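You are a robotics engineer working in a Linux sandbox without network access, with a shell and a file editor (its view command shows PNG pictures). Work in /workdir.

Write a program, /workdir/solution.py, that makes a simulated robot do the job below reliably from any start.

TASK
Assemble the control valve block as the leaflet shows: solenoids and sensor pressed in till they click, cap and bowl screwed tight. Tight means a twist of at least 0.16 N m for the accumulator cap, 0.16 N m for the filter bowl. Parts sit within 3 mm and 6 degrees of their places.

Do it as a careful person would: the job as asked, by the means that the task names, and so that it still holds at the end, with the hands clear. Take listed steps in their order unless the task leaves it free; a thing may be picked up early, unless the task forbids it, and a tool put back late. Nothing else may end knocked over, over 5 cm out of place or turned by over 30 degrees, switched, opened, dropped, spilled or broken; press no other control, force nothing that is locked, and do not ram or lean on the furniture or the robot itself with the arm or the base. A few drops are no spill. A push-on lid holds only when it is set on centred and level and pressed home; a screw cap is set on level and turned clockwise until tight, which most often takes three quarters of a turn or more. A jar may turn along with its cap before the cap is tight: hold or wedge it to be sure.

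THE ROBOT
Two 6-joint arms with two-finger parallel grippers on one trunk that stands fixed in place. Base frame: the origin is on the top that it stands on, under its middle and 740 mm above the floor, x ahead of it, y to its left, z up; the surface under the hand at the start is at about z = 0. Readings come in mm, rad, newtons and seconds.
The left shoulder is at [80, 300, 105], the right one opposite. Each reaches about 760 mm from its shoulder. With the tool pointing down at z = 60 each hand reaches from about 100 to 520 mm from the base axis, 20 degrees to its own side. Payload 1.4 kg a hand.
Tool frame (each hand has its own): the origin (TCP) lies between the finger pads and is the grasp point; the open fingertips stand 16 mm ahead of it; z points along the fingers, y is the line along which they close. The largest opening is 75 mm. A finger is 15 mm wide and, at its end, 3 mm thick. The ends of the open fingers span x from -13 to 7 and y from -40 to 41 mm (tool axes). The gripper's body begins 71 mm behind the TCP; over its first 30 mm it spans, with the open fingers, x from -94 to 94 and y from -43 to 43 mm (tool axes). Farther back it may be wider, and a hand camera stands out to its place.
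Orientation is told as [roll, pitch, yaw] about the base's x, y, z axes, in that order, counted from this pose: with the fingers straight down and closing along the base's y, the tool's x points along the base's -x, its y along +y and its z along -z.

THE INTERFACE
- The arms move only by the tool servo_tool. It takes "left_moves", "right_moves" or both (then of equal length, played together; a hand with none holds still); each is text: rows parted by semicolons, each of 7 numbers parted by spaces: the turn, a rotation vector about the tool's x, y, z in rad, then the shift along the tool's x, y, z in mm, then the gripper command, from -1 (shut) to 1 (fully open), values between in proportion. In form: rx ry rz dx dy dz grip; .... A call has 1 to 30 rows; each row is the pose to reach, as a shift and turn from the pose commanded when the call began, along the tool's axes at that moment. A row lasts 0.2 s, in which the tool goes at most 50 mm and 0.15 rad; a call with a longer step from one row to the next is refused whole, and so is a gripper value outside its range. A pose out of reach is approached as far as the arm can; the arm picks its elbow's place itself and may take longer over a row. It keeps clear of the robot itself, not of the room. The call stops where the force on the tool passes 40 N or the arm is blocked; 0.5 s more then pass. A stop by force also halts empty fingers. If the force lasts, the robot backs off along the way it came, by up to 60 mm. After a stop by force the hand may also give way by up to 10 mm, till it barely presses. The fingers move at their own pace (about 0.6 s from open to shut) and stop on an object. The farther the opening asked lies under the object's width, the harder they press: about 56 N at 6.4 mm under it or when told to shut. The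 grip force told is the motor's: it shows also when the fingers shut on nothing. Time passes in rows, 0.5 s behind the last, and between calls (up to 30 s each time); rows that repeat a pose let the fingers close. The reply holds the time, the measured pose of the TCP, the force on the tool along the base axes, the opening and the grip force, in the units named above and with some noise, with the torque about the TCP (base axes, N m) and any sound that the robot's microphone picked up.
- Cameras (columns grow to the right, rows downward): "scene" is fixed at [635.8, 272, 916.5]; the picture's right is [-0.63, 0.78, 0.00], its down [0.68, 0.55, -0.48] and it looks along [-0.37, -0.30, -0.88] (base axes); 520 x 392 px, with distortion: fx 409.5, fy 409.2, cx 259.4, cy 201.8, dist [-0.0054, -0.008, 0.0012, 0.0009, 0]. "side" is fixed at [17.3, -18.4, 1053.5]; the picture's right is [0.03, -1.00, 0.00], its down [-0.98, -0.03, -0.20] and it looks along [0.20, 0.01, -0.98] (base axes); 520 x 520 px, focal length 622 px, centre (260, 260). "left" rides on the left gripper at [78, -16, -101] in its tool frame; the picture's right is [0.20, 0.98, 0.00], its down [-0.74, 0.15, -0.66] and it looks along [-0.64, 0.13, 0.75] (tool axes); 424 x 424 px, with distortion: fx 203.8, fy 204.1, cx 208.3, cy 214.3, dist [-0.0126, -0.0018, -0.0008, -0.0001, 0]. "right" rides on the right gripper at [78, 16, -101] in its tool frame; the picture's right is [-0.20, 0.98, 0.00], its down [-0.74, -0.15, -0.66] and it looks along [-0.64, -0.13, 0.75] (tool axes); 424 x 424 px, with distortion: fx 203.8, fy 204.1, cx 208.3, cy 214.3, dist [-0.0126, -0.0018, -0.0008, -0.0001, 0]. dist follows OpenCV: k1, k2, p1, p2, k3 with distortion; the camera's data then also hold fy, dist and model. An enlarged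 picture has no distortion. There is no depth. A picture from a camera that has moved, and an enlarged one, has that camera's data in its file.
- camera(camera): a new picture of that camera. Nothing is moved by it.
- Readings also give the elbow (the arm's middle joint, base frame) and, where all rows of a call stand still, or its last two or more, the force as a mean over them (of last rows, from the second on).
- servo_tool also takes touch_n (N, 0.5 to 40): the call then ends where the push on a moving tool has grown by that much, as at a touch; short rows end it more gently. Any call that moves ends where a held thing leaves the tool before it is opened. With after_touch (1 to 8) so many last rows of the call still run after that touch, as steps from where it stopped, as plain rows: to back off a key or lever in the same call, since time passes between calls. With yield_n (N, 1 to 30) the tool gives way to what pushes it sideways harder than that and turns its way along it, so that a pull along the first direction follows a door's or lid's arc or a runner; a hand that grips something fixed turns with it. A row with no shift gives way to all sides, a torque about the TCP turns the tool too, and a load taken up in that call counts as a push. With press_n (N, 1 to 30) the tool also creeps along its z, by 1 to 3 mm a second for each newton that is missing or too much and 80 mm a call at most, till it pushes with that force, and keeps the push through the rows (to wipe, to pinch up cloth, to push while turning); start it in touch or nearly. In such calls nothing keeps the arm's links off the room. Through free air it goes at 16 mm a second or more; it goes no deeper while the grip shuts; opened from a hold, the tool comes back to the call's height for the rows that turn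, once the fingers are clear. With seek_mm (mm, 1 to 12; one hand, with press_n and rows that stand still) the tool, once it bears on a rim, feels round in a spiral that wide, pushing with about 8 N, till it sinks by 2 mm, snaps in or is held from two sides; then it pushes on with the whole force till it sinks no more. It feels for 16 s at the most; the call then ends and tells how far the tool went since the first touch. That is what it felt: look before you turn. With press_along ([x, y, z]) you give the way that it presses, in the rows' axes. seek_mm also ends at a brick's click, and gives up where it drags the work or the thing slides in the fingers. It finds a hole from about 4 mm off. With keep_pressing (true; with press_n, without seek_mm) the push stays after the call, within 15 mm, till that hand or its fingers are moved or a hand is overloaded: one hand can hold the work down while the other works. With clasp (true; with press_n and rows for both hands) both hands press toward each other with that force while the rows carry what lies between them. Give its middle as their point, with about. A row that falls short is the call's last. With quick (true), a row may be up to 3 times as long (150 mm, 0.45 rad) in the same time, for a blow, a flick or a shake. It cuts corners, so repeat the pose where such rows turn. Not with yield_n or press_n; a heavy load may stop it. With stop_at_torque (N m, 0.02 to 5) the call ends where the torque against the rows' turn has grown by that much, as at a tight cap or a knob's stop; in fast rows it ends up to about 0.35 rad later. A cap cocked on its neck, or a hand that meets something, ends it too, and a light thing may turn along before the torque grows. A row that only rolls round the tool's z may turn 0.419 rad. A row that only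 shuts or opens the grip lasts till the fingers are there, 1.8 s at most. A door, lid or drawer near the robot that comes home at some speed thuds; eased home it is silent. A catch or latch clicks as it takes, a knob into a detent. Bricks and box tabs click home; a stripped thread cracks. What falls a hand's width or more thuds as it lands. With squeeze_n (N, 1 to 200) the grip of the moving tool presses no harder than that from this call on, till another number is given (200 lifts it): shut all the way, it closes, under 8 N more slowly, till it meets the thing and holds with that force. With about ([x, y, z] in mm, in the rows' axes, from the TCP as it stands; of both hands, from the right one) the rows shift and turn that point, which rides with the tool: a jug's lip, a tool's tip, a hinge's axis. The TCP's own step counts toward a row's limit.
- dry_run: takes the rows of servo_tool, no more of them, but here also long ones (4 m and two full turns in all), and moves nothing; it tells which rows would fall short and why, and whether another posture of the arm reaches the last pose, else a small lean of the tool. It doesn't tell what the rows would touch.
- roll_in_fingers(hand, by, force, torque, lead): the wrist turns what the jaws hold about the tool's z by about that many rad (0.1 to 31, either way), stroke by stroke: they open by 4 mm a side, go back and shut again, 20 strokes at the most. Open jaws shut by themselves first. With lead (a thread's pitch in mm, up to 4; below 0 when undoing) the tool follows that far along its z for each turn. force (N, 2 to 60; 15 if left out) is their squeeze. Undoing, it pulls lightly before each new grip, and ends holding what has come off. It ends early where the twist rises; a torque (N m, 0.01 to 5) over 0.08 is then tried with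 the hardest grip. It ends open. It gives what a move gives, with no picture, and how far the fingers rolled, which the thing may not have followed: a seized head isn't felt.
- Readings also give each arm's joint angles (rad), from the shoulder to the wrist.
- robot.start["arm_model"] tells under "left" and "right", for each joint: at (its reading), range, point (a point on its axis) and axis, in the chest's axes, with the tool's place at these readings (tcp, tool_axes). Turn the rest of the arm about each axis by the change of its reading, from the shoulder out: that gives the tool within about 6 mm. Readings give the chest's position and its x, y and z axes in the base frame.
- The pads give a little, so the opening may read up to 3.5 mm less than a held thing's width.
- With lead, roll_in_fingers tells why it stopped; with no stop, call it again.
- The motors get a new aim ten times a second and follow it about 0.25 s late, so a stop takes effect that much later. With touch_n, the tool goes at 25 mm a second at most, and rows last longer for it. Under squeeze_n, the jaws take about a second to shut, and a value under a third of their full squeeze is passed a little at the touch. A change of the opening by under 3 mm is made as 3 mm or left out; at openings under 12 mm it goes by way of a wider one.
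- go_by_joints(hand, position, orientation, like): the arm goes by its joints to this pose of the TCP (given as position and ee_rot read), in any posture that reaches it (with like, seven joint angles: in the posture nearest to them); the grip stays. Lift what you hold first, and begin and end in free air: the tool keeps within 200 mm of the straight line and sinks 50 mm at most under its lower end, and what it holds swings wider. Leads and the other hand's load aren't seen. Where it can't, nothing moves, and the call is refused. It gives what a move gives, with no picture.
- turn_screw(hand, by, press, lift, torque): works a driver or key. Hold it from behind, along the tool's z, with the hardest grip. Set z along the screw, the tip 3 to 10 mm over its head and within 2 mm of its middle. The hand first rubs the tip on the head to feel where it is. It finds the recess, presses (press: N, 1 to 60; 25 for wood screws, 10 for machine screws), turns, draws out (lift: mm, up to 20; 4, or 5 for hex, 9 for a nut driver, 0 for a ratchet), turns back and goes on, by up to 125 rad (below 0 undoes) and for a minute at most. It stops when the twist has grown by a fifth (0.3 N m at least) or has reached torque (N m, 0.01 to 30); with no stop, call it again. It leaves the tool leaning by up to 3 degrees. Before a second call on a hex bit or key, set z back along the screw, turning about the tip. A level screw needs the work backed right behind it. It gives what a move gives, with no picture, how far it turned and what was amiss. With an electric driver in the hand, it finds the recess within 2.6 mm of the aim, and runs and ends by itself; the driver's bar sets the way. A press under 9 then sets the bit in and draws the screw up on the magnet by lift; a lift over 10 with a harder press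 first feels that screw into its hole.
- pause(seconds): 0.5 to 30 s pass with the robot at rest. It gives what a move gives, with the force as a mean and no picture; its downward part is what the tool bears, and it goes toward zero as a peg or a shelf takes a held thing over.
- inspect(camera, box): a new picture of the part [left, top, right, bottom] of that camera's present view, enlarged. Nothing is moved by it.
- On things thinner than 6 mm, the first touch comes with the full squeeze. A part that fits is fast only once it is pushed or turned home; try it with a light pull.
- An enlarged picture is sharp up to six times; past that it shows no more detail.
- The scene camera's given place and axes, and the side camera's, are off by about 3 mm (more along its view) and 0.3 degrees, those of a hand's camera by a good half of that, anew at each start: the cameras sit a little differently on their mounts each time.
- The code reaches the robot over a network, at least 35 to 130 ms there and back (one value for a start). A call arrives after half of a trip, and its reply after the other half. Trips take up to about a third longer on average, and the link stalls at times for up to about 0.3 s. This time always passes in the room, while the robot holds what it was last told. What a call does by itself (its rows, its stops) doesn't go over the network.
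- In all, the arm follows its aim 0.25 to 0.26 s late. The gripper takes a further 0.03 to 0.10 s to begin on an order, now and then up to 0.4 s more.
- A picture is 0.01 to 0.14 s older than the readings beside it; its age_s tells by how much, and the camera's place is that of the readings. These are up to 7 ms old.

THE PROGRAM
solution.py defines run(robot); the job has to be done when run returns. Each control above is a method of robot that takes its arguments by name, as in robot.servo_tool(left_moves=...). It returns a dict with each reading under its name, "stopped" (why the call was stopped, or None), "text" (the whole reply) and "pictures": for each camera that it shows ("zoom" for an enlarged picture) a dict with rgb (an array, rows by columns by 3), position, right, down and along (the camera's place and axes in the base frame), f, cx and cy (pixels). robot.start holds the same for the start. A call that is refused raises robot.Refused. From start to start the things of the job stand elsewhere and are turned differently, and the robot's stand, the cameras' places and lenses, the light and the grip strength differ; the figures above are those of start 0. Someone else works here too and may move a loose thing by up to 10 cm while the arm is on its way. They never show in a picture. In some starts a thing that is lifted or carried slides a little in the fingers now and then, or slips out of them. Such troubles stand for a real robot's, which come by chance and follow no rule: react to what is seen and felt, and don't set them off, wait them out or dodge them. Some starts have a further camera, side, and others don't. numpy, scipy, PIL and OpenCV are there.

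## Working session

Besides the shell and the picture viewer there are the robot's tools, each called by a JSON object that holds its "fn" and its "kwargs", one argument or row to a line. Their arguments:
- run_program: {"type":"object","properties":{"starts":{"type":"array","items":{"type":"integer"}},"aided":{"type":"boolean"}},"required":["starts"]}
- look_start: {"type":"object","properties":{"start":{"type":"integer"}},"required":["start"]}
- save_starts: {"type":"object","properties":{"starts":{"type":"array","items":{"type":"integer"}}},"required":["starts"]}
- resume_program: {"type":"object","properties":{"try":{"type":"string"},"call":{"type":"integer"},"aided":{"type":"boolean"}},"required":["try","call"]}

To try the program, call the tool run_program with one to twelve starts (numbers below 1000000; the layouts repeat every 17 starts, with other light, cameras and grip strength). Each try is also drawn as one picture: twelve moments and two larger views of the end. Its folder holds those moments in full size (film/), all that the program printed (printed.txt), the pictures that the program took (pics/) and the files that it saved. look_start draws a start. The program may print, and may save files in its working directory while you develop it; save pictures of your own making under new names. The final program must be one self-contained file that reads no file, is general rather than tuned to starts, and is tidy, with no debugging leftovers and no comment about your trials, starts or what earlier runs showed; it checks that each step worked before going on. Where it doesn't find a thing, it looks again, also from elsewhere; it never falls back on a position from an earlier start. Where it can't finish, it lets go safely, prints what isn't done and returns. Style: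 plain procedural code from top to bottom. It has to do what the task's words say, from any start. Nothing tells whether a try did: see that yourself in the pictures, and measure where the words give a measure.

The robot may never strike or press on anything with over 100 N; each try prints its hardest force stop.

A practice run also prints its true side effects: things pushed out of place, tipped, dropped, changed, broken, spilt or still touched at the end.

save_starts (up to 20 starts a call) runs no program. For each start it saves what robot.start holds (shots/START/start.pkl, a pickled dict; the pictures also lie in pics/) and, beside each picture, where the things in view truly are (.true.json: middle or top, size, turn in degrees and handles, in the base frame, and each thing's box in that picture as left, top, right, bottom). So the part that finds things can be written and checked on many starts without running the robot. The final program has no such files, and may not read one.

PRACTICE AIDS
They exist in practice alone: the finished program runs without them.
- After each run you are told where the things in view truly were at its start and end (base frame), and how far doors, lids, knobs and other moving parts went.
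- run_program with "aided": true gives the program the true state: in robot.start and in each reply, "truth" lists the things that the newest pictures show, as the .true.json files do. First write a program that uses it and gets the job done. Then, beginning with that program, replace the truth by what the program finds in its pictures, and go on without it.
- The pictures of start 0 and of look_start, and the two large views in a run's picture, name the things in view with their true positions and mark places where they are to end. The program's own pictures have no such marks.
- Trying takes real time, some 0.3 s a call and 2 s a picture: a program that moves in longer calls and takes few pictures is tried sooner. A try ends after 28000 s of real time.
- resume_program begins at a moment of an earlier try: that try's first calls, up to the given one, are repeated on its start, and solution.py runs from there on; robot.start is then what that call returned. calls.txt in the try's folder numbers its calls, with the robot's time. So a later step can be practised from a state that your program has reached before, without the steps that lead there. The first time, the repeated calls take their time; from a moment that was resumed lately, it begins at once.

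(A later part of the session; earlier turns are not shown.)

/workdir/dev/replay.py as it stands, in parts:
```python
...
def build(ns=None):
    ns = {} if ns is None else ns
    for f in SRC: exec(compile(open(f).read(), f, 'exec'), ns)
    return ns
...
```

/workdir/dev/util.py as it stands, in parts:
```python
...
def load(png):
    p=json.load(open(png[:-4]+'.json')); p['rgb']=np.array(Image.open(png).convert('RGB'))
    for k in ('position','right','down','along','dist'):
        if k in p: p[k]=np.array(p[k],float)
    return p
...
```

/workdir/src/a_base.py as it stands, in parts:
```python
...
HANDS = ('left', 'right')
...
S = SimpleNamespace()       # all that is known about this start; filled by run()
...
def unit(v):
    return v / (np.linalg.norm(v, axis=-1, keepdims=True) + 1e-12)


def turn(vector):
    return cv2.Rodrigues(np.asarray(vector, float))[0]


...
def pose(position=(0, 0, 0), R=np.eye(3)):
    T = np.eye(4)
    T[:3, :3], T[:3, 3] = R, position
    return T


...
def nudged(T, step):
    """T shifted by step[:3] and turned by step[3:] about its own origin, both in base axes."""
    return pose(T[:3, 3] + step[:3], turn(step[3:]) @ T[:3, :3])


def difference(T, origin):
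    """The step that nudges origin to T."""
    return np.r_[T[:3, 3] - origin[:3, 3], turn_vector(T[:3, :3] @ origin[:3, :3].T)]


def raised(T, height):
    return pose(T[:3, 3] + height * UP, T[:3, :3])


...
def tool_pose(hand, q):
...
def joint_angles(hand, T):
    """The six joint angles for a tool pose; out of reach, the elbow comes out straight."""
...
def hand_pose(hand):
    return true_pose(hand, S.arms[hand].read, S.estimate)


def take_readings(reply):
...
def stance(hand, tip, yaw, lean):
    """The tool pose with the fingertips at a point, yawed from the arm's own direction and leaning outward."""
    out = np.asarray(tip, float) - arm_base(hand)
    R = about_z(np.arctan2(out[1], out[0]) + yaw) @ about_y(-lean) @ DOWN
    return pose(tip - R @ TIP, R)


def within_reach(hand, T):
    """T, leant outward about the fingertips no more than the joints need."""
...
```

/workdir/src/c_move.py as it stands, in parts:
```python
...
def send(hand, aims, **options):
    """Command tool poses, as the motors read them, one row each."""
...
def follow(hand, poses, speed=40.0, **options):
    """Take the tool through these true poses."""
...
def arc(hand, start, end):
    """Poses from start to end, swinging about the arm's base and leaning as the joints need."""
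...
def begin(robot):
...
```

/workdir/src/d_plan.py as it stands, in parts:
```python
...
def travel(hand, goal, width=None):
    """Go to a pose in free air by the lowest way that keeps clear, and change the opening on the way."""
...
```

```bash
cd /workdir && cat dev/e6.py dev/shim.py dev/replay.py dev/util.py dev/mk.sh dev/t8.py; ls runs/012_start0 runs/012_start0/film; ls runs/012_start0/pics | wc -l
```

```text
LOG = open('notes.txt', 'w')
np.set_printoptions(precision=2, suppress=True, linewidth=200)
def note(*a): print(S.robot.n, *a, file=LOG, flush=True)
SE={'piston':(ACCUMULATOR,-10,10,4),'cap':(ACCUMULATOR,6,24,0),'cartridge':(FILTER,0,10,0),'bowl':(FILTER,6,45,0),'sensor':(SENSOR_PORT,-12,0,0)}
for k in BORES: SE[k]=(BORES[k],-38,-6,6)
def examine(hand, part, reach, tilt):
    whole = snap(hand); sight_block(whole)
    p = part.pose[:3, 3]; d = np.arange(-reach, reach + .1, 1.5)
    m, w = likeness_map([whole], part.kind, p[0] + d, p[1] + d, height=p[2])
    i, j = np.unravel_index(m.argmax(), m.shape); T = pose(p + [d[i], d[j], 0])
    close = snap(hand, carry(T, HEIGHT[part.kind] / 2 * UP), 1.4 * np.hypot(HEIGHT[part.kind], 2 * RADIUS[part.kind]))
    fit = fit_outline([(close, clear_mask(close, part))], part_outline(part.kind), T, spread_of([3, 3, 2], [tilt, tilt, 1e-4]), [3, 2, 1.6, 1.5, 1.2, 1.2])
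    note('examine', part.kind, 'merit %.2f' % m.max(), 'moved', fit.pose[:3, 3] - p, 'at', fit.pose[:3, 3], 'tilt', fit.pose[:2, 2] * 57, 'share %.2f' % fit.share)
    part.pose = fit.pose
def regard(hand, seat):
    arm = S.arms[hand]; part = arm.held; T = hand_pose(hand) @ arm.hold
    whole = snap(hand)
    close = snap(hand, (carry(T, HEIGHT[part.kind] * .8 * UP) + carry(block_pose(), seat)) / 2, HEIGHT[part.kind] + 45)
    B = sight_block(whole, [close], [SimpleNamespace(kind=part.kind, pose=T)])
    H = hand_pose(hand); T = H @ arm.hold
    fit = fit_outline([(close, close.free)], part_outline(part.kind), T, spread_of(1.5, [.02, .02, 1e-4]), [3, 2, 1.6, 1.5, 1.2, 1.2])
    d = difference(fit.pose, T); arm.hold = inverse(H) @ fit.pose
    note('regard', 'change', d[:3] @ H[:3, :3], d[3:] @ H[:3, :3] * 57, 'share %.2f' % fit.share, 'y', carry(arm.hold, GRASPS[part.kind][0] * UP), 'axis', arm.hold[:3, 2], 'block', None if B is None else difference(B, block_pose()) * [1, 1, 1, 57, 57, 57])
    if B is not None: note('   rel', carry(inverse(B), fit.pose[:3, 3]) - seat, (inverse(B) @ fit.pose)[:2, 2] * 57)
    return B if B is not None else block_pose()
def goal_for(hand, B, point):
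    H = hand_pose(hand); T = H @ S.arms[hand].hold
    H = turned_about(H, T[:3, 3], swing(T[:3, 2], B[:3, 2]))
    return pose(H[:3, 3] + carry(B, point) - T[:3, 3], H[:3, :3])
def state(hand, B, seat, tag, r=None):
    arm = S.arms[hand]; T = inverse(B) @ hand_pose(hand) @ arm.hold
    note(tag, 'foot', T[:3, 3] - [*seat[:2], 0], 'lag', difference(arm.aim, arm.read)[:3], 'F', arm.force, 'w', arm.width, '' if r is None else (r['stopped'], [l for l in r['text'].split('\n') if 'click' in l or 'sound' in l or 'press' in l]))
def job(kind, where, final, mouth, early):
    part = [p for p in S.parts if p.kind == kind and not p.fitted][0]
    plan = plan_carry(part, carry(block_pose(), (*where, final)), mouth - final); hand = plan.hand; arm = S.arms[hand]
    height, width = GRASPS[kind]
    note('=====', kind, hand, joint_angles(hand, plan.pick), joint_angles(hand, plan.place))
    take_turn(hand)
    travel(hand, within_reach(hand, raised(plan.pick, HEIGHT[kind] - height + 25)), width + OPENING)
    examine(hand, part, 12, .004)
    R = plan.pick[:3, :3]
    grasp = lambda: pose(carry(part.pose, height * UP) - R @ TIP, R)
    approach(hand, raised(grasp(), HEIGHT[kind] - height + 8)); settle(hand, raised(grasp(), HEIGHT[kind] - height + 8), 1)
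    approach(hand, raised(grasp(), 3))
    examine(hand, part, 3, .004)
    approach(hand, grasp()); settle(hand, grasp(), .6)
    note('miss', difference(grasp(), hand_pose(hand)) * [1, 1, 1, 57, 57, 57], 'lag', difference(arm.aim, arm.read)[:3])
    r = set_grip(hand, 0)
    arm.held, arm.hold = part, inverse(hand_pose(hand)) @ part.pose; part.pose = None
    note('width', arm.width, r[hand + '_grasp_force'])
    shift(hand, [0, 0, 40, 0, 0, 0], 20)
    seat = np.array([*where, mouth])
    R = plan.place[:3, :3]; T = pose((0, 0, 0), R) @ arm.hold
    travel(hand, pose(carry(block_pose(), seat + [0, 0, 18]) - T[:3, 3], R))
    for above in (18, 8, 3, 3):
        if above < 18: approach(hand, goal_for(hand, B, seat + [0, 0, above]))
        B = regard(hand, seat)
    for z in np.arange(mouth - 1, final + early - 9, -3):
        g = goal_for(hand, B, [*where, z]); e = difference(g, hand_pose(hand))
        r = shift(hand, [0, 0, -3, 0, 0, 0]); state(hand, B, seat, 'down', r)
        if (inverse(B) @ hand_pose(hand) @ arm.hold)[2, 3] < final + early - 1 and early: break
    if kind in ('sensor', 'solenoid'):
        for n in (10, 20, 30):
            r = send(hand, [arm.aim] * 10, press_n=n, press_along=list(-UP @ arm.aim[:3, :3])); state(hand, B, seat, 'press', r); note(r['text'][-500:])
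            if 'click' in r['text']: break
    B = regard(hand, seat)
    part.pose, part.fitted = block_pose() @ pose((*where, final)), True
    set_grip(hand, width + 8); arm.held = None
    shift(hand, [0, 0, HEIGHT[kind] - height + 15, 0, 0, 0], 15)
    snap(hand); snap(hand, carry(part.pose, HEIGHT[kind] / 2 * UP), 100)
def run(robot):
    begin(robot)
    survey()
    note('block', S.estimate[:3], [(p.kind, p.pose[:2, 3]) for p in S.parts], len(S.holders))
    for kind in ('piston', 'cartridge', 'sensor', 'green', 'red'):
        job(kind, *SE[kind])
    job('solenoid', BORES['green'], -6, 18, 0)
    park(S.working)

# ---------------- dev recorder (not part of the final program) ----------------
import pickle as _pk, time as _tm, traceback as _tb
class _Rec:
    def __init__(s, robot):
        s._r = robot; s.start = robot.start; s.Refused = robot.Refused; s.log = []; s.n = 0
        s._add('start', {}, robot.start, 0)
    def _add(s, name, kw, r, dt):
        d = {k: v for k, v in r.items() if k != 'pictures'}
        d['cams'] = {c: {k: v for k, v in p.items() if k != 'rgb'} for c, p in dict(r.get('pictures') or {}).items()} if name in ('start', 'camera', 'inspect') else {}
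        s.log.append((s.n, name, kw, d, dt))
    def __getattr__(s, name):
        f = getattr(s._r, name)
        def g(**kw):
            t = _tm.time(); s.n += 1
            r = f(**kw)
            s._add(name, kw, r, _tm.time() - t)
            return r
        return g
_run = run
def run(robot):
    rec = _Rec(robot)
    try:
        _run(rec)
    except Exception:
        print(_tb.format_exc())
    finally:
        _pk.dump(rec.log, open('log.pkl', 'wb'))
import sys, os, time
from util import *
SRC=sorted(glob.glob('/workdir/src/[a-y]_*.py'))
def build(ns=None):
    ns = {} if ns is None else ns
    for f in SRC: exec(compile(open(f).read(), f, 'exec'), ns)
    return ns
def events(run):
    """yields (n,name,kw,reply with pictures)"""
    log=pickle.load(open(run+'/log.pkl','rb'))
    fs=sorted(glob.glob(run+'/pics/*.png'), key=lambda f:(int(os.path.basename(f).split('_')[0]),f))
    first={os.path.basename(f)[4:-4]:f for f in fs if os.path.basename(f).startswith('000')}
    rest=[f for f in fs if not os.path.basename(f).startswith('000')]
    k=0
    for n,name,kw,r,dt in log:
        r=dict(r); r['pictures']={}
        for c,p in r['cams'].items():
            p=dict(p)
            if name=='start': f=first.get(c)
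            else: f=rest[k]; k+=1
            if f is None: continue
            p['rgb']=np.array(Image.open(f).convert('RGB')); p['file']=f
            r['pictures'][c]=p
        yield n,name,kw,r
class Dummy:
    def __init__(s,start): s.start=start
def survey_views(ns,run):
    S=ns['S']; views=[]
    for n,name,kw,r in events(run):
        if name=='start':
            ns['begin'](Dummy(r)); truth=r.get('truth')
            views+=[S.arms[h].view for h in ('left','right')]
            for v,h in zip(views,('left','right')): v.file=r['pictures'][h]['file']
        elif name in('camera','inspect'):
            h=kw['camera']
            if h in S.arms:
                p=list(r['pictures'].values())[0]
                v=ns['make_view'](h,p); v.file=p['file']; v.truth=r.get('truth'); views.append(v)
        elif 'left_position' in r: ns['take_readings'](r)
    return views,truth
def draw(ns,v,pts,col=(255,0,255),im=None,scale=2):
    if im is None: im=cv2.resize(np.clip(v.rgb,0,255).astype(np.uint8),None,fx=scale,fy=scale,interpolation=cv2.INTER_CUBIC)
    for u in (ns['project'](v,pts)+.5)*scale-.5:
        if np.all(np.abs(u)<5000): cv2.circle(im,(int(u[0]*16),int(u[1]*16)),12,col,-1,cv2.LINE_AA,4)
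    return im
KIND={'accumulator piston':'piston','accumulator cap':'cap','filter cartridge':'cartridge','filter bowl':'bowl','pressure sensor':'sensor','shift solenoid':'solenoid',
 'green valve spool':'green','red valve spool':'red','blue valve spool':'blue','yellow valve spool':'yellow'}
def true_parts(ns,truth):
    out=[]
    for t in truth:
        if t['name'] in KIND:
            k=KIND[t['name']]; c=np.array(t['centre'],float)
            out.append((k,np.r_[c[:2],4. if k in('red','yellow') else 0.]))
    return out
def calibrate(ns,views):
    S=ns['S']; res=[ns['search_rings'](v,np.arange(200,380,5.),np.arange(-220,320,5.),np.arange(-.1,.11,.1)) for v in views]
    order=np.argsort([-r[1] for r in res]); S.estimate[:2]=res[order[0]][0][:2,3]
    for i in order: views[i].sighted=ns['sight_block'](views[i]) is not None
    for v in views:
        v.pose=ns['camera_pose'](v,S.estimate)
import numpy as np, json, cv2, glob, pickle
from PIL import Image
np.set_printoptions(precision=2,suppress=True,linewidth=200)
def load(png):
    p=json.load(open(png[:-4]+'.json')); p['rgb']=np.array(Image.open(png).convert('RGB'))
    for k in ('position','right','down','along','dist'):
        if k in p: p[k]=np.array(p[k],float)
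    return p
def ray(p,u,v):
    d=p['right']*(u-p['cx'])/p['f']+p['down']*(v-p['cy'])/p.get('fy',p['f'])+p['along']; return d/np.linalg.norm(d)
def tri(ps,uvs):
    A=np.zeros((3,3));b=np.zeros(3)
    for p,uv in zip(ps,uvs):
        d=ray(p,*uv);M=np.eye(3)-np.outer(d,d);A+=M;b+=M@p['position']
    return np.linalg.solve(A,b)
def sheet(ims,cols,out,scale=1):
    ims=[Image.fromarray(i) if isinstance(i,np.ndarray) else Image.open(i) for i in ims]
    w=max(i.size[0] for i in ims);h=max(i.size[1] for i in ims)
    W=Image.new('RGB',(w*cols,h*((len(ims)+cols-1)//cols)))
    for j,im in enumerate(ims): W.paste(im,((j%cols)*w,(j//cols)*h))
    if scale!=1: W=W.resize((int(W.size[0]*scale),int(W.size[1]*scale)),Image.LANCZOS)
    W.save(out)
#!/bin/bash
cd /workdir; cat src/[a-y]_*.py "$@" dev/shim.py > solution.py; python3 -m py_compile solution.py
from replay import *
ns=build(globals())
def mk(p,off):
    R=Rotation.from_matrix(np.c_[p['right'],p['down'],p['along']]).as_matrix()
    return SimpleNamespace(pose=pose(p['position'],R),focal=np.array([p['f'],p.get('fy',p['f'])]),centre=np.array([p['cx'],p['cy']])-off,dist=p.get('dist',np.zeros(5)))
for w,z in (('083_left','085_zoom'),('083_left','087_zoom')):
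    W=load('../runs/008_start17/pics/%s.png'%w); Z=load('../runs/008_start17/pics/%s.png'%z)
    print({k:v for k,v in Z.items() if k!='rgb'},Z['rgb'].shape, W['position'],W['cx'],W['cy'],W['f'])
    a,b=mk(W,.5),mk(Z,.5); H,Wd=Z['rgb'].shape[:2]
    v,u=np.mgrid[:H,:Wd]; P=carry(b.pose,np.dstack([(u-b.centre[0])/b.focal[0],(v-b.centre[1])/b.focal[1],np.ones_like(u)])*150)
    uv=project(a,P).astype(np.float32); g=cv2.remap(W['rgb'].astype(np.float32).mean(2),uv,None,cv2.INTER_CUBIC)
    k=b.focal[0]/a.focal[0]; z=cv2.GaussianBlur(Z['rgb'].astype(np.float32).mean(2),(0,0),k*.6)
    cc,M=cv2.findTransformECC(z,g,np.eye(2,3,dtype=np.float32),cv2.MOTION_AFFINE)
    print(k,cc,M,(M@[Wd/2,H/2,1]-[Wd/2,H/2])/k)
runs/012_start0:
calls.txt
film
film.png
log.pkl
notes.txt
pics
printed.txt
solution.py

runs/012_start0/film:
00_0s.png
01_19s.png
02_38s.png
03_54s.png
04_90s.png
05_107s.png
06_121s.png
07_143s.png
08_170s.png
09_199s.png
10_234s.png
11_268s.png
252
```

View /workdir/start0/pics/000_scene.png

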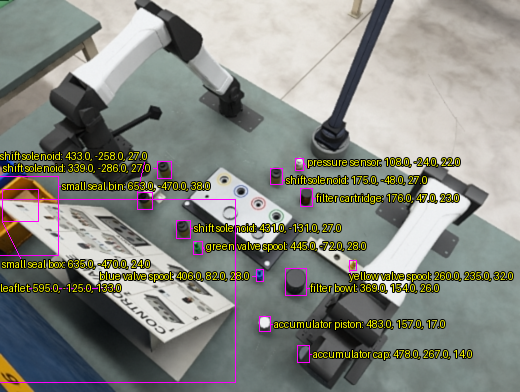

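```bash
cd /workdir && cut -c1-210 runs/012_start0/notes.txt | head -60; grep -n "heard" -r runs/012_start0/notes.txt | cut -c1-600
```

```text
55 block [308.01 -44.58   0.01] [('bowl', array([367.  , 160.42])), ('cartridge', array([175.  ,  52.42])), ('solenoid', array([175.  , -43.58])), ('solenoid', array([ 340.  , -280.58])), ('blue', array([403.  
55 ===== piston left [ 0.31  0.51  1.56  0.71  1.57 -0.  ] [ 0.77  0.26  1.71  0.8   1.57 -0.  ]
58 examine piston merit 0.22 moved [-0.53 -0.44  0.44] at [480.47 162.99   0.44] tilt [-0.13 -0.14] share 0.68
62 examine piston merit 0.24 moved [ 0.4  -0.   -0.36] at [480.87 162.98   0.08] tilt [-0.18 -0.15] share 0.68
64 miss [0.02 0.08 0.42 0.04 0.09 0.35] lag [ 1.51 -0.38 -1.6 ]
65 width 22.5 55.8
69 regard change [-0.42  0.04 -0.43] [-0.01 -0.26  0.  ] share 0.72 y [ 0.68  0.36 13.98] axis [-0.36 -0.   -0.93] block [ 0.16 -0.36  0.08  0.03 -0.03  0.05]
69    rel [-3.23  1.22 17.14] [ 0.1  -0.27]
72 regard change [0.5  0.07 0.37] [-0.01 -0.06  0.  ] share 0.75 y [ 1.19  0.43 14.34] axis [-0.36 -0.   -0.93] block [ 0.78  0.37 -0.02  0.01  0.01  0.19]
72    rel [-0.51 -0.99 11.18] [-0.25  0.2 ]
75 regard change [ 0.04 -0.11 -0.39] [ 0.02  0.02 -0.01] share 0.75 y [ 1.22  0.33 13.95] axis [-0.36 -0.   -0.93] block [ 0.77  0.56 -0.33  0.06  0.05  0.16]
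75    rel [-0.79 -0.58  3.1 ] [-0.21  0.07]
78 regard change [ 0.13 -0.07 -0.02] [ 0.02 -0.14 -0.01] share 0.73 y [ 1.4   0.27 13.91] axis [-0.35 -0.   -0.94] block [ 0.24  0.3  -0.25  0.04  0.04  0.1 ]
78    rel [1.13 1.2  1.88] [-0.14 -0.03]
79 down foot [ 2.42  0.07 10.77] lag [ 1.6   0.55 -2.26] F [-0.3  0.3 -0.1] w 22.5 (None, [])
80 down foot [ 2.28 -0.27 10.47] lag [ 1.8   0.85 -4.96] F [ 0.9 -0.9  4.3] w 22.5 (None, [])
81 down foot [ 2.3  -0.19 10.37] lag [ 1.8   0.75 -7.86] F [ 0.2 -1.2  5.9] w 22.5 (None, [])
82 down foot [2.77 0.04 9.96] lag [  1.3    0.35 -10.46] F [ 0.1 -0.7  6.1] w 22.5 (None, [])
83 down foot [ 2.7  -0.18  9.86] lag [0. 0. 0.] F [-0.7  0.4  7.1] w 22.5 (None, [])
84 down foot [ 2.72 -0.28  9.56] lag [ 0.1  0.  -2.7] F [ 0.3 -0.4  8.3] w 22.5 (None, [])
85 down foot [ 2.92 -0.37  9.46] lag [ 0.   0.  -5.6] F [-0.5  0.  10.1] w 22.5 (None, [])
86 down foot [ 2.78 -0.37  9.25] lag [ 0.3 -0.3 -8.4] F [-1.2  1.1  9.1] w 22.5 (None, [])
88 regard change [-0.49  0.45 -0.09] [-0.05  0.05  0.02] share 0.78 y [ 0.89  0.7  13.83] axis [-0.36 -0.   -0.93] block [ 0.52  0.4  -1.15  0.11  0.1   0.09]
88    rel [ 3.01 -0.38  0.49] [-1.35  1.52]
92 ===== cartridge right [1.26 0.24 1.91 0.62 1.57 0.  ] [0.72 0.2  1.74 0.84 1.57 0.  ]
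96 examine cartridge merit 0.62 moved [-0.02 -1.12  0.01] at [174.98  51.3    0.01] tilt [ 0.01 -0.  ] share 0.83
100 examine cartridge merit 0.56 moved [-0.45  0.12 -0.  ] at [174.53  51.43   0.01] tilt [0.01 0.02] share 0.83
102 miss [ 0.12  0.15  1.01  0.18 -0.    0.12] lag [ 0.28  1.34 -0.9 ]
103 width 26.5 56.1
107 regard change [-0.4   0.82  0.06] [-0.07 -0.01  0.02] share 0.80 y [-0.01  0.72 14.1 ] axis [-0.36 -0.   -0.93] block [ 0.16 -0.08  0.08  0.03  0.05 -0.01]
107    rel [-2.06 -1.33 14.56] [0.08 0.09]
110 regard change [-0.21  0.06 -0.25] [ 0.09 -0.02 -0.03] share 0.79 y [-0.21  0.82 13.85] axis [-0.36  0.   -0.93] block [ 0.49 -0.35 -0.24 -0.02  0.05 -0.09]
110    rel [ 0.59  0.94 13.62] [-0.45 -0.33]
113 regard change [ 0.26 -0.1  -0.52] [-0.    0.03  0.  ] share 0.81 y [ 0.04  0.71 13.34] axis [-0.36  0.   -0.93] block [ 0.01 -0.09  0.02 -0.01  0.02 -0.02]
113    rel [-0.14  0.22  2.79] [0.08 0.17]
116 regard change [ 0.01  0.   -0.  ] [-0.02  0.01  0.01] share 0.81 y [ 0.05  0.71 13.34] axis [-0.36  0.   -0.93] block [ 0.02 -0.07  0.03 -0.    0.02 -0.02]
116    rel [-0.16  0.2   2.77] [0.1  0.16]
117 down foot [ 0.21  0.58 10.87] lag [ 1.04  0.11 -2.06] F [-0.3  0.  -1. ] w 26.5 (None, [])
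118 down foot [0.24 0.76 8.56] lag [ 1.04 -0.09 -2.76] F [-3.7 -2.2  1.2] w 26.5 (None, [])
119 down foot [0.18 0.33 5.27] lag [ 1.14  0.31 -2.46] F [0.7 1.3 0.4] w 26.5 (None, [])
120 down foot [0.36 0.06 3.29] lag [ 1.04  0.61 -3.46] F [-0.6 -0.5  0.6] w 26.5 (None, [])
121 down foot [ 0.64 -0.01  0.38] lag [ 0.74  0.61 -3.56] F [0.6 0.1 4.1] w 26.5 (None, [])
122 down foot [0.24 0.48 0.49] lag [ 1.24  0.21 -6.66] F [0.4 0.1 4.5] w 26.5 (None, [])
124 regard change [ 0.23 -0.03  1.06] [-0.01 -0.13  0.  ] share 0.77 y [ 0.32  0.67 14.38] axis [-0.36  0.   -0.93] block [-0.15 -0.04 -0.32 -0.01  0.05 -0.01]
124    rel [  0.59   0.53 -10.17] [-0.27 -0.1 ]
128 ===== sensor right [ 1.24  0.08  2.1   0.93  1.07 -1.51] [ 0.56 -0.08  2.11  0.61  1.57  0.  ]
131 examine sensor merit 0.36 moved [-0.59 -0.   -0.02] at [105.41 -19.58  -0.02] tilt [-0.   -0.14] share 0.88
137 examine sensor merit 0.30 moved [ 1.06 -0.01 -0.06] at [106.47 -19.59  -0.08] tilt [-0.06 -0.11] share 0.91
142 miss [-0.15 -0.29  0.89  0.06 -0.19  0.  ] lag [0.79 0.91 0.82]
143 width 16.5 56.1
147 regard change [-2.23  1.06  0.29] [-0.47 -0.16  0.25] share 0.84 y [-1.03  1.55 15.77] axis [-0.48 -0.01 -0.88] block [ 0.51 -0.46 -0.15 -0.02  0.02 -0.1 ]
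147    rel [-3.37  1.62 17.92] [ 0.73 -0.19]
150 regard change [-0.84 -0.78 -0.02] [ 0.05 -0.19 -0.03] share 0.92 y [-1.8   0.79 15.72] axis [-0.48 -0.01 -0.88] block [ 0.55 -0.72 -0.   -0.05 -0.01 -0.08]
150    rel [3.76 1.37 8.47] [-0.41 -0.17]
153 regard change [-0.07  0.31  0.06] [ 0.06 -0.24 -0.03] share 0.92 y [-1.79  1.12 15.74] axis [-0.47 -0.   -0.88] block [-0.14  0.06  0.27 -0.   -0.    0.  ]
153    rel [-0.13 -0.98  1.21] [-0.02  0.18]
156 regard change [ 0.03 -0.23  0.06] [-0.02  0.04  0.01] share 0.91 y [-1.76  0.88 15.8 ] axis [-0.47 -0.   -0.88] block [-0.2   0.09  0.18 -0.02  0.    0.02]
156    rel [-0.15 -1.    1.49] [0.02 0.16]
157 down foot [ 1.35 -0.78  1.14] lag [0.92 0.47 0.91] F [1.8 1.3 1.4] w 16.5 (None, [])
158 down foot [ 0.8  -0.57 -1.56] lag [1.52 0.27 0.61] F [-0.1 -0.5  0.1] w 16.5 (None, [])
92:heard: snap
210:heard: snap
```

View /workdir/runs/012_start0/film.png

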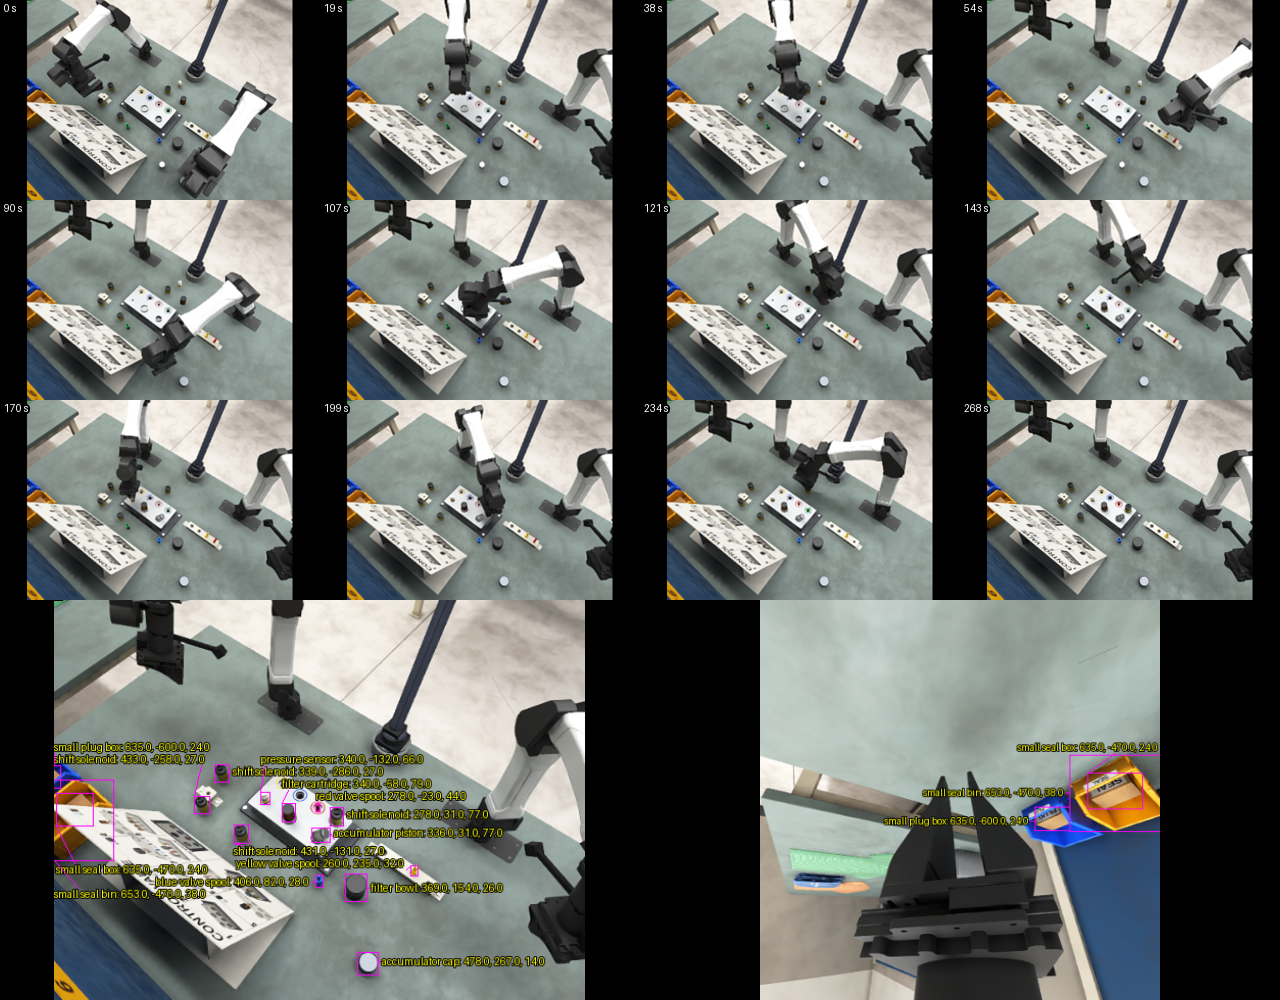

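```bash
cd /workdir/dev && cat > t12.py <<'EOF'
from replay import *
import matplotlib; matplotlib.use('Agg')
import matplotlib.pyplot as plt
ns=build(globals())
def track(run):
    log=pickle.load(open(run+'/log.pkl','rb')); out=[]
    S.arms={h:SimpleNamespace() for h in HANDS}
    for n,name,kw,r,dt in log:
        if 'left_position' in r: take_readings(r)
        if name=='start':
            for a in S.arms.values(): a.aim=a.read
        for h in HANDS:
            a=S.arms[h]
            if name=='servo_tool' and h+'_moves' in kw:
                rows=np.array([[float(v) for v in row.split()] for row in kw[h+'_moves'].split(';')])
                aim=a.aim@pose(rows[-1,3:6],turn(rows[-1,:3]))
                astray=np.linalg.norm(a.read[:3,3]-aim[:3,3])>12
                a.aim=a.read if r['stopped'] or astray or 'press_n' in kw else aim
                out.append((n,h,len(rows),joint_angles(h,a.aim),joint_angles(h,a.read),r['t'],a.aim,a.read))
            elif name in('camera','inspect') and kw['camera']==h and 'left_position' in r:
                out.append((n,h,0,joint_angles(h,a.aim),joint_angles(h,a.read),r['t'],a.aim,a.read))
    return out
if __name__=='__main__':
    out=track('../runs/012_start0')
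    np.set_printoptions(precision=1,suppress=True,linewidth=200,formatter={'float':lambda v:'%6.1f'%v})
    prev={}
    for n,h,k,qa,q,t,A,R in out:
        if 56<=n<=80 or 128<=n<=160:
            p=prev.get(h)
            if p is not None: print(n,h[0],'%2d'%k,'t%.1f'%t,'daim',np.clip((qa-p[0])*1000,-999,999),'dq',np.clip((q-p[1])*1000,-999,999),'lag',(qa-q)*1000)
        prev[h]=(qa,q)
EOF
python3 t12.py
```

```text
Traceback (most recent call last):
  File "/workdir/dev/t12.py", line 2, in <module>
    import matplotlib; matplotlib.use('Agg')
    ^^^^^^^^^^^^^^^^^
ModuleNotFoundError: No module named 'matplotlib'
```

```bash
cd /workdir/dev && sed -i '/matplotlib/d' t12.py && python3 t12.py
```

```text
56 l  9 t90.5 daim [-631.6  347.9 -237.4  174.7    6.5   -3.6] dq [-627.0  326.4 -210.1  152.2    7.7   -2.0] lag [  -6.1   15.6  -22.3   14.2   -2.9   -1.8]
59 l  3 t91.8 daim [  -4.5   22.6   33.2  -48.2   -2.4   -0.2] dq [  -5.4   28.3   20.7  -36.2   -1.9    1.6] lag [  -5.2    9.9   -9.8    2.2   -3.4   -3.7]
60 l  4 t93.1 daim [   1.0    9.9   70.4  -85.5   -0.5   -1.9] dq [  -1.4   10.5   59.4  -75.9    0.4    0.4] lag [  -2.7    9.4    1.2   -7.4   -4.4   -6.0]
63 l  1 t94.0 daim [   2.4    3.6   18.5  -21.1   -0.9   -2.4] dq [   0.5    2.5   27.8  -29.1   -3.3   -7.9] lag [  -0.8   10.4   -8.1    0.6   -2.1   -0.5]
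64 l  1 t94.8 daim [   2.1    0.3   -8.2    7.4    2.5    5.6] dq [   1.9   -0.5   -4.9    3.5    0.0   -0.1] lag [  -0.6   11.2  -11.4    4.6    0.4    5.2]
65 l  2 t95.9 daim [   0.0    0.0    0.0    0.0    0.0    0.0] dq [   1.0    0.6   -0.5   -0.3    3.0    7.4] lag [  -1.6   10.6  -10.9    4.9   -2.7   -2.2]
66 l  4 t97.3 daim [   0.0  -28.3 -118.7  147.0    0.0    0.0] dq [  -0.9   -7.5 -130.0  160.4   -1.2   -0.5] lag [  -0.7  -10.3    0.5   -8.6   -1.5   -1.7]
67 l  8 t99.5 daim [ 453.8 -236.0  140.2   90.9   -3.6    0.5] dq [ 457.5 -247.2  145.9   87.1   -4.6    2.1] lag [  -4.4    1.0   -5.2   -4.8   -0.5   -3.3]
70 l  1 t100.4 daim [  -5.0    8.5   26.7  -39.6   -4.0   -3.8] dq [  -4.6    5.1   17.7  -31.8   -3.3   -1.6] lag [  -4.9    4.4    3.8  -12.5   -1.2   -5.5]
73 l  1 t101.3 daim [  -3.2    6.4   23.2  -23.9   -1.7   -2.7] dq [   0.1    3.5   29.9  -30.3    1.9    0.1] lag [  -8.1    7.3   -2.9   -6.2   -4.8   -8.4]
76 l  1 t102.2 daim [  -3.6    4.3   -5.8    5.1   -3.0   -2.7] dq [  -5.6    5.0   -2.4    1.6   -1.2   -5.1] lag [  -6.1    6.5   -6.3   -2.7   -6.6   -5.9]
79 l  1 t103.0 daim [  -0.0    0.9   10.8  -11.7   -0.0   -0.0] dq [   0.5   -0.3    6.1  -12.8    1.4    0.3] lag [  -6.6    7.7   -1.6   -1.6   -8.0   -6.2]
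80 l  1 t103.8 daim [  -0.0    1.0   10.6  -11.7   -0.0   -0.0] dq [   1.0   -1.5    3.5   -4.0    0.4    0.9] lag [  -7.6   10.2    5.6   -9.2   -8.4   -7.1]
129 r 17 t141.4 daim [ 520.1 -177.8  345.2  165.2 -498.9 -999.0] dq [ 517.7 -182.7  327.8  179.7 -496.3 -999.0] lag [  -0.7    4.8    5.6   -5.4   -4.1   -2.1]
132 r  3 t142.7 daim [   1.0   17.1   61.7  -75.1   -4.1    0.1] dq [  -0.9   17.3   65.6  -79.0   -1.9    0.9] lag [   1.2    4.6    1.6   -1.5   -6.3   -2.9]
133 r  1 t143.6 daim [   3.2   -0.9   -3.1    3.3   -2.1    0.5] dq [   6.7    2.7    2.7   -0.8   -7.1   -3.9] lag [  -2.3    1.0   -4.2    2.6   -1.3    1.5]
134 r  1 t144.3 daim [  -3.2   -3.6   -5.9    4.0    5.0    4.6] dq [  -2.9    1.0   -7.5    6.2    2.3    8.1] lag [  -2.7   -3.5   -2.6    0.4    1.3   -2.0]
135 r  4 t145.7 daim [  -0.7   23.4   79.8 -108.0    2.5   -3.9] dq [   3.4   17.5   80.3 -110.6    3.9    1.1] lag [  -6.8    2.4   -3.1    3.0   -0.1   -7.0]
138 r  1 t146.6 daim [  -6.0   12.3    5.4   -8.9   -1.4   -6.8] dq [  -9.0    4.4    3.2   -6.2   -1.5  -10.2] lag [  -3.8   10.2   -0.9    0.4    0.1   -3.6]
139 r  1 t147.3 daim [   3.0    8.0    2.2   -2.7    0.3    3.5] dq [   1.7    9.3    2.5   -4.7    1.2    1.5] lag [  -2.5    8.9   -1.2    2.4   -0.9   -1.7]
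140 r  1 t148.1 daim [   1.5   -1.4   -0.1    2.0   -1.0    2.0] dq [   2.9    0.2    2.5    2.6    0.2    1.8] lag [  -3.9    7.4   -3.8    1.7   -2.1   -1.5]
141 r  1 t148.8 daim [  -1.3   -1.5   -2.5   -0.7   -1.2    0.2] dq [  -1.6    0.9   -1.8    1.8   -0.1   -1.8] lag [  -3.7    4.9   -4.5   -0.7   -3.2    0.5]
142 r  1 t149.6 daim [   0.2   -2.4   -0.7   -2.4   -1.1    2.0] dq [  -1.7    2.2   -1.6   -3.2   -4.1   -0.1] lag [  -1.8    0.3   -3.6    0.0   -0.3    2.5]
143 r  2 t150.8 daim [   0.0    0.0    0.0    0.0    0.0    0.0] dq [  -0.7   -2.2   -3.4    3.7   -0.0    0.3] lag [  -1.1    2.5   -0.2   -3.7   -0.3    2.2]
144 r  4 t152.1 daim [   0.0  -41.4 -121.1  162.5    0.0    0.0] dq [  -1.6  -34.7 -110.6  154.9   -1.9   -1.5] lag [   0.5   -4.2  -10.6    3.9    1.6    3.7]
145 r 18 t156.3 daim [-686.7 -124.9   27.9 -365.6  506.1  999.0] dq [-684.7 -134.8   23.1 -352.4  502.2  999.0] lag [  -1.5    5.7   -5.8   -9.3    5.4    3.7]
148 r  2 t157.4 daim [  -4.3    3.1   40.1  -52.5    6.2   -8.4] dq [  -3.8    9.8   33.9  -57.5    9.4   -4.6] lag [  -2.0   -1.0    0.4   -4.3    2.2   -0.1]
151 r  1 t158.3 daim [   1.9   -4.6   23.3  -11.0   -0.1    2.2] dq [   2.4   -1.7   25.2  -10.4   -0.0   -0.1] lag [  -2.5   -3.9   -1.4   -5.0    2.2    2.3]
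154 r  1 t159.2 daim [   0.6    0.1   -6.8    5.5   -2.3    2.0] dq [   1.0   -0.4   -0.8    1.3    0.5    0.9] lag [  -2.8   -3.4   -7.5   -0.7   -0.6    3.4]
157 r  1 t160.1 daim [  -0.0    1.8   10.4  -12.2   -0.0   -0.0] dq [  -2.1   -0.3    3.7   -9.4   -0.4    0.1] lag [  -0.8   -1.3   -0.8   -3.5   -0.2    3.2]
158 r  1 t160.8 daim [  -0.0    1.9   10.3  -12.3   -0.0   -0.0] dq [   1.4   -0.7   11.8  -12.1   -0.4   -0.5] lag [  -2.2    1.4   -2.2   -3.7    0.2    3.7]
159 r  1 t161.6 daim [  -0.0    2.1   10.2  -12.3   -0.0   -0.0] dq [   0.6   -0.4    4.5   -5.9   -1.8    2.4] lag [  -2.8    3.8    3.5  -10.1    2.0    1.4]
160 r  1 t162.3 daim [  -0.0    2.2   10.1  -12.3   -0.0   -0.0] dq [  -0.8   -0.8   16.7  -17.8   -1.5   -0.7] lag [  -2.0    6.9   -3.1   -4.6    3.5    2.0]
```

```bash
cd /workdir && cat > dev/e7.py <<'EOF'

LOG = open('notes.txt', 'w')
np.set_printoptions(precision=1, suppress=True, linewidth=200, formatter={'float': lambda v: '%6.1f' % v})
def note(*a): print(S.robot.n, *a, file=LOG, flush=True)
def lag(hand):
    arm = S.arms[hand]
    return (joint_angles(hand, arm.aim) - joint_angles(hand, arm.read)) * 1000
def run(robot):
    begin(robot)
    hand = 'left'; arm = S.arms[hand]; rng = np.random.default_rng(0)
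    follow(hand, arc(hand, hand_pose(hand), within_reach(hand, raised(hand_pose(hand), 40))))
    travel(hand, stance(hand, (340, 150, 130), 0, 0.37))
    def show(tag): note(tag, lag(hand), difference(arm.aim, arm.read)[:3], arm.force)
    show('arrive')
    for i in range(6):
        send(hand, [arm.aim]); show('hold  ')
    take_readings(robot.pause(seconds=5)); show('pause ')
    for size in (1, 2, 3, 2, 1, 5):
        step = np.r_[unit(rng.normal(size=3)) * size, 0, 0, 0]
        q = joint_angles(hand, arm.aim); send(hand, [nudged(arm.aim, step)]); note('step  ', (joint_angles(hand, arm.aim) - q) * 1000, step[:3]); show('      ')
        for i in range(4):
            send(hand, [arm.aim]); show('hold  ')
    for amp in (0.004, 0.008, 0.016):
        for k in range(6):
            step = np.r_[unit(rng.normal(size=3)) * 2, 0, 0, 0]
            goal = nudged(arm.aim, step); q = joint_angles(hand, goal)
            rows = [tool_pose(hand, q + a * amp * np.array([.5, .5, -1, 1, 1, 1])) for a in (1, 1, -.8, -.8, .6, .6, -.4, -.4, .2, .2)] + [goal] * 3
            send(hand, rows); show('dither %.3f' % amp)
    for k in range(8):
        step = np.r_[unit(rng.normal(size=3)) * 2, 0, 0, 0]
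        send(hand, [nudged(arm.aim, step)] * 10); show('long  ')
    for k in range(6):
        send(hand, [nudged(arm.aim, np.r_[0, 0, -3, 0, 0, 0])] * 1); show('down  ')
    for k in range(6):
        send(hand, [nudged(arm.aim, np.r_[0, 0, 3, 0, 0, 0])] * 6); show('up    ')
    r = send(hand, [arm.aim] * 3); note(r['text']); note([k for k in r])
EOF
dev/mk.sh dev/e7.py
```

```text
(no output)
```

{"fn": "run_program", "kwargs": {
  "starts": [0]
}}

```text
start 0: the program ran to its end; ended at 129 s after 78 calls; force stops 0; side effects: none; picture: runs/013_start0/film.png
truly, at the start (base frame, mm): green valve spool middle [445.0, -72.0, 28.0], turned -124.0 degrees; red valve spool middle [260.0, 275.0, 32.0], turned -90.0 degrees; blue valve spool middle [406.0, 82.0, 28.0], turned 60.0 degrees; yellow valve spool middle [260.0, 235.0, 32.0], turned -90.0 degrees; accumulator piston middle [483.0, 157.0, 17.0], turned 163.0 degrees; filter cartridge middle [176.0, 47.0, 23.0], turned -176.0 degrees; shift solenoid middle [175.0, -48.0, 27.0], turned 51.0 degrees; shift solenoid middle [431.0, -131.0, 27.0], turned -118.0 degrees; shift solenoid middle [339.0, -286.0, 27.0], turned -105.0 degrees; shift solenoid middle [433.0, -258.0, 27.0], turned 65.0 degrees; accumulator cap middle [478.0, 267.0, 14.0], turned -172.0 degrees; filter bowl middle [369.0, 154.0, 26.0], turned -75.0 degrees; pressure sensor middle [108.0, -24.0, 22.0], turned -28.0 degrees; leaflet middle [595.0, -125.0, 133.0], turned -87.0 degrees; small seal box middle [635.0, -470.0, 24.0], turned -92.0 degrees; small seal bin middle [653.0, -470.0, 38.0], turned -91.0 degrees
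truly, at the end (base frame, mm): green valve spool middle [445.0, -72.0, 28.0], turned -124.0 degrees; red valve spool middle [260.0, 275.0, 32.0], turned -90.0 degrees; blue valve spool middle [406.0, 82.0, 28.0], turned 60.0 degrees; yellow valve spool middle [260.0, 235.0, 32.0], turned -90.0 degrees; accumulator piston middle [483.0, 157.0, 17.0], turned 163.0 degrees; filter cartridge middle [176.0, 47.0, 23.0], turned -176.0 degrees; shift solenoid middle [175.0, -48.0, 27.0], turned 51.0 degrees; shift solenoid middle [431.0, -131.0, 27.0], turned -118.0 degrees; shift solenoid middle [339.0, -286.0, 27.0], turned -105.0 degrees; shift solenoid middle [433.0, -258.0, 27.0], turned 65.0 degrees; accumulator cap middle [478.0, 267.0, 14.0], turned -172.0 degrees; filter bowl middle [369.0, 154.0, 26.0], turned -75.0 degrees; pressure sensor middle [108.0, -24.0, 22.0], turned -28.0 degrees; leaflet middle [595.0, -125.0, 133.0], turned -87.0 degrees; small seal box middle [635.0, -470.0, 24.0], turned -92.0 degrees; small seal bin middle [653.0, -470.0, 38.0], turned -91.0 degrees
```

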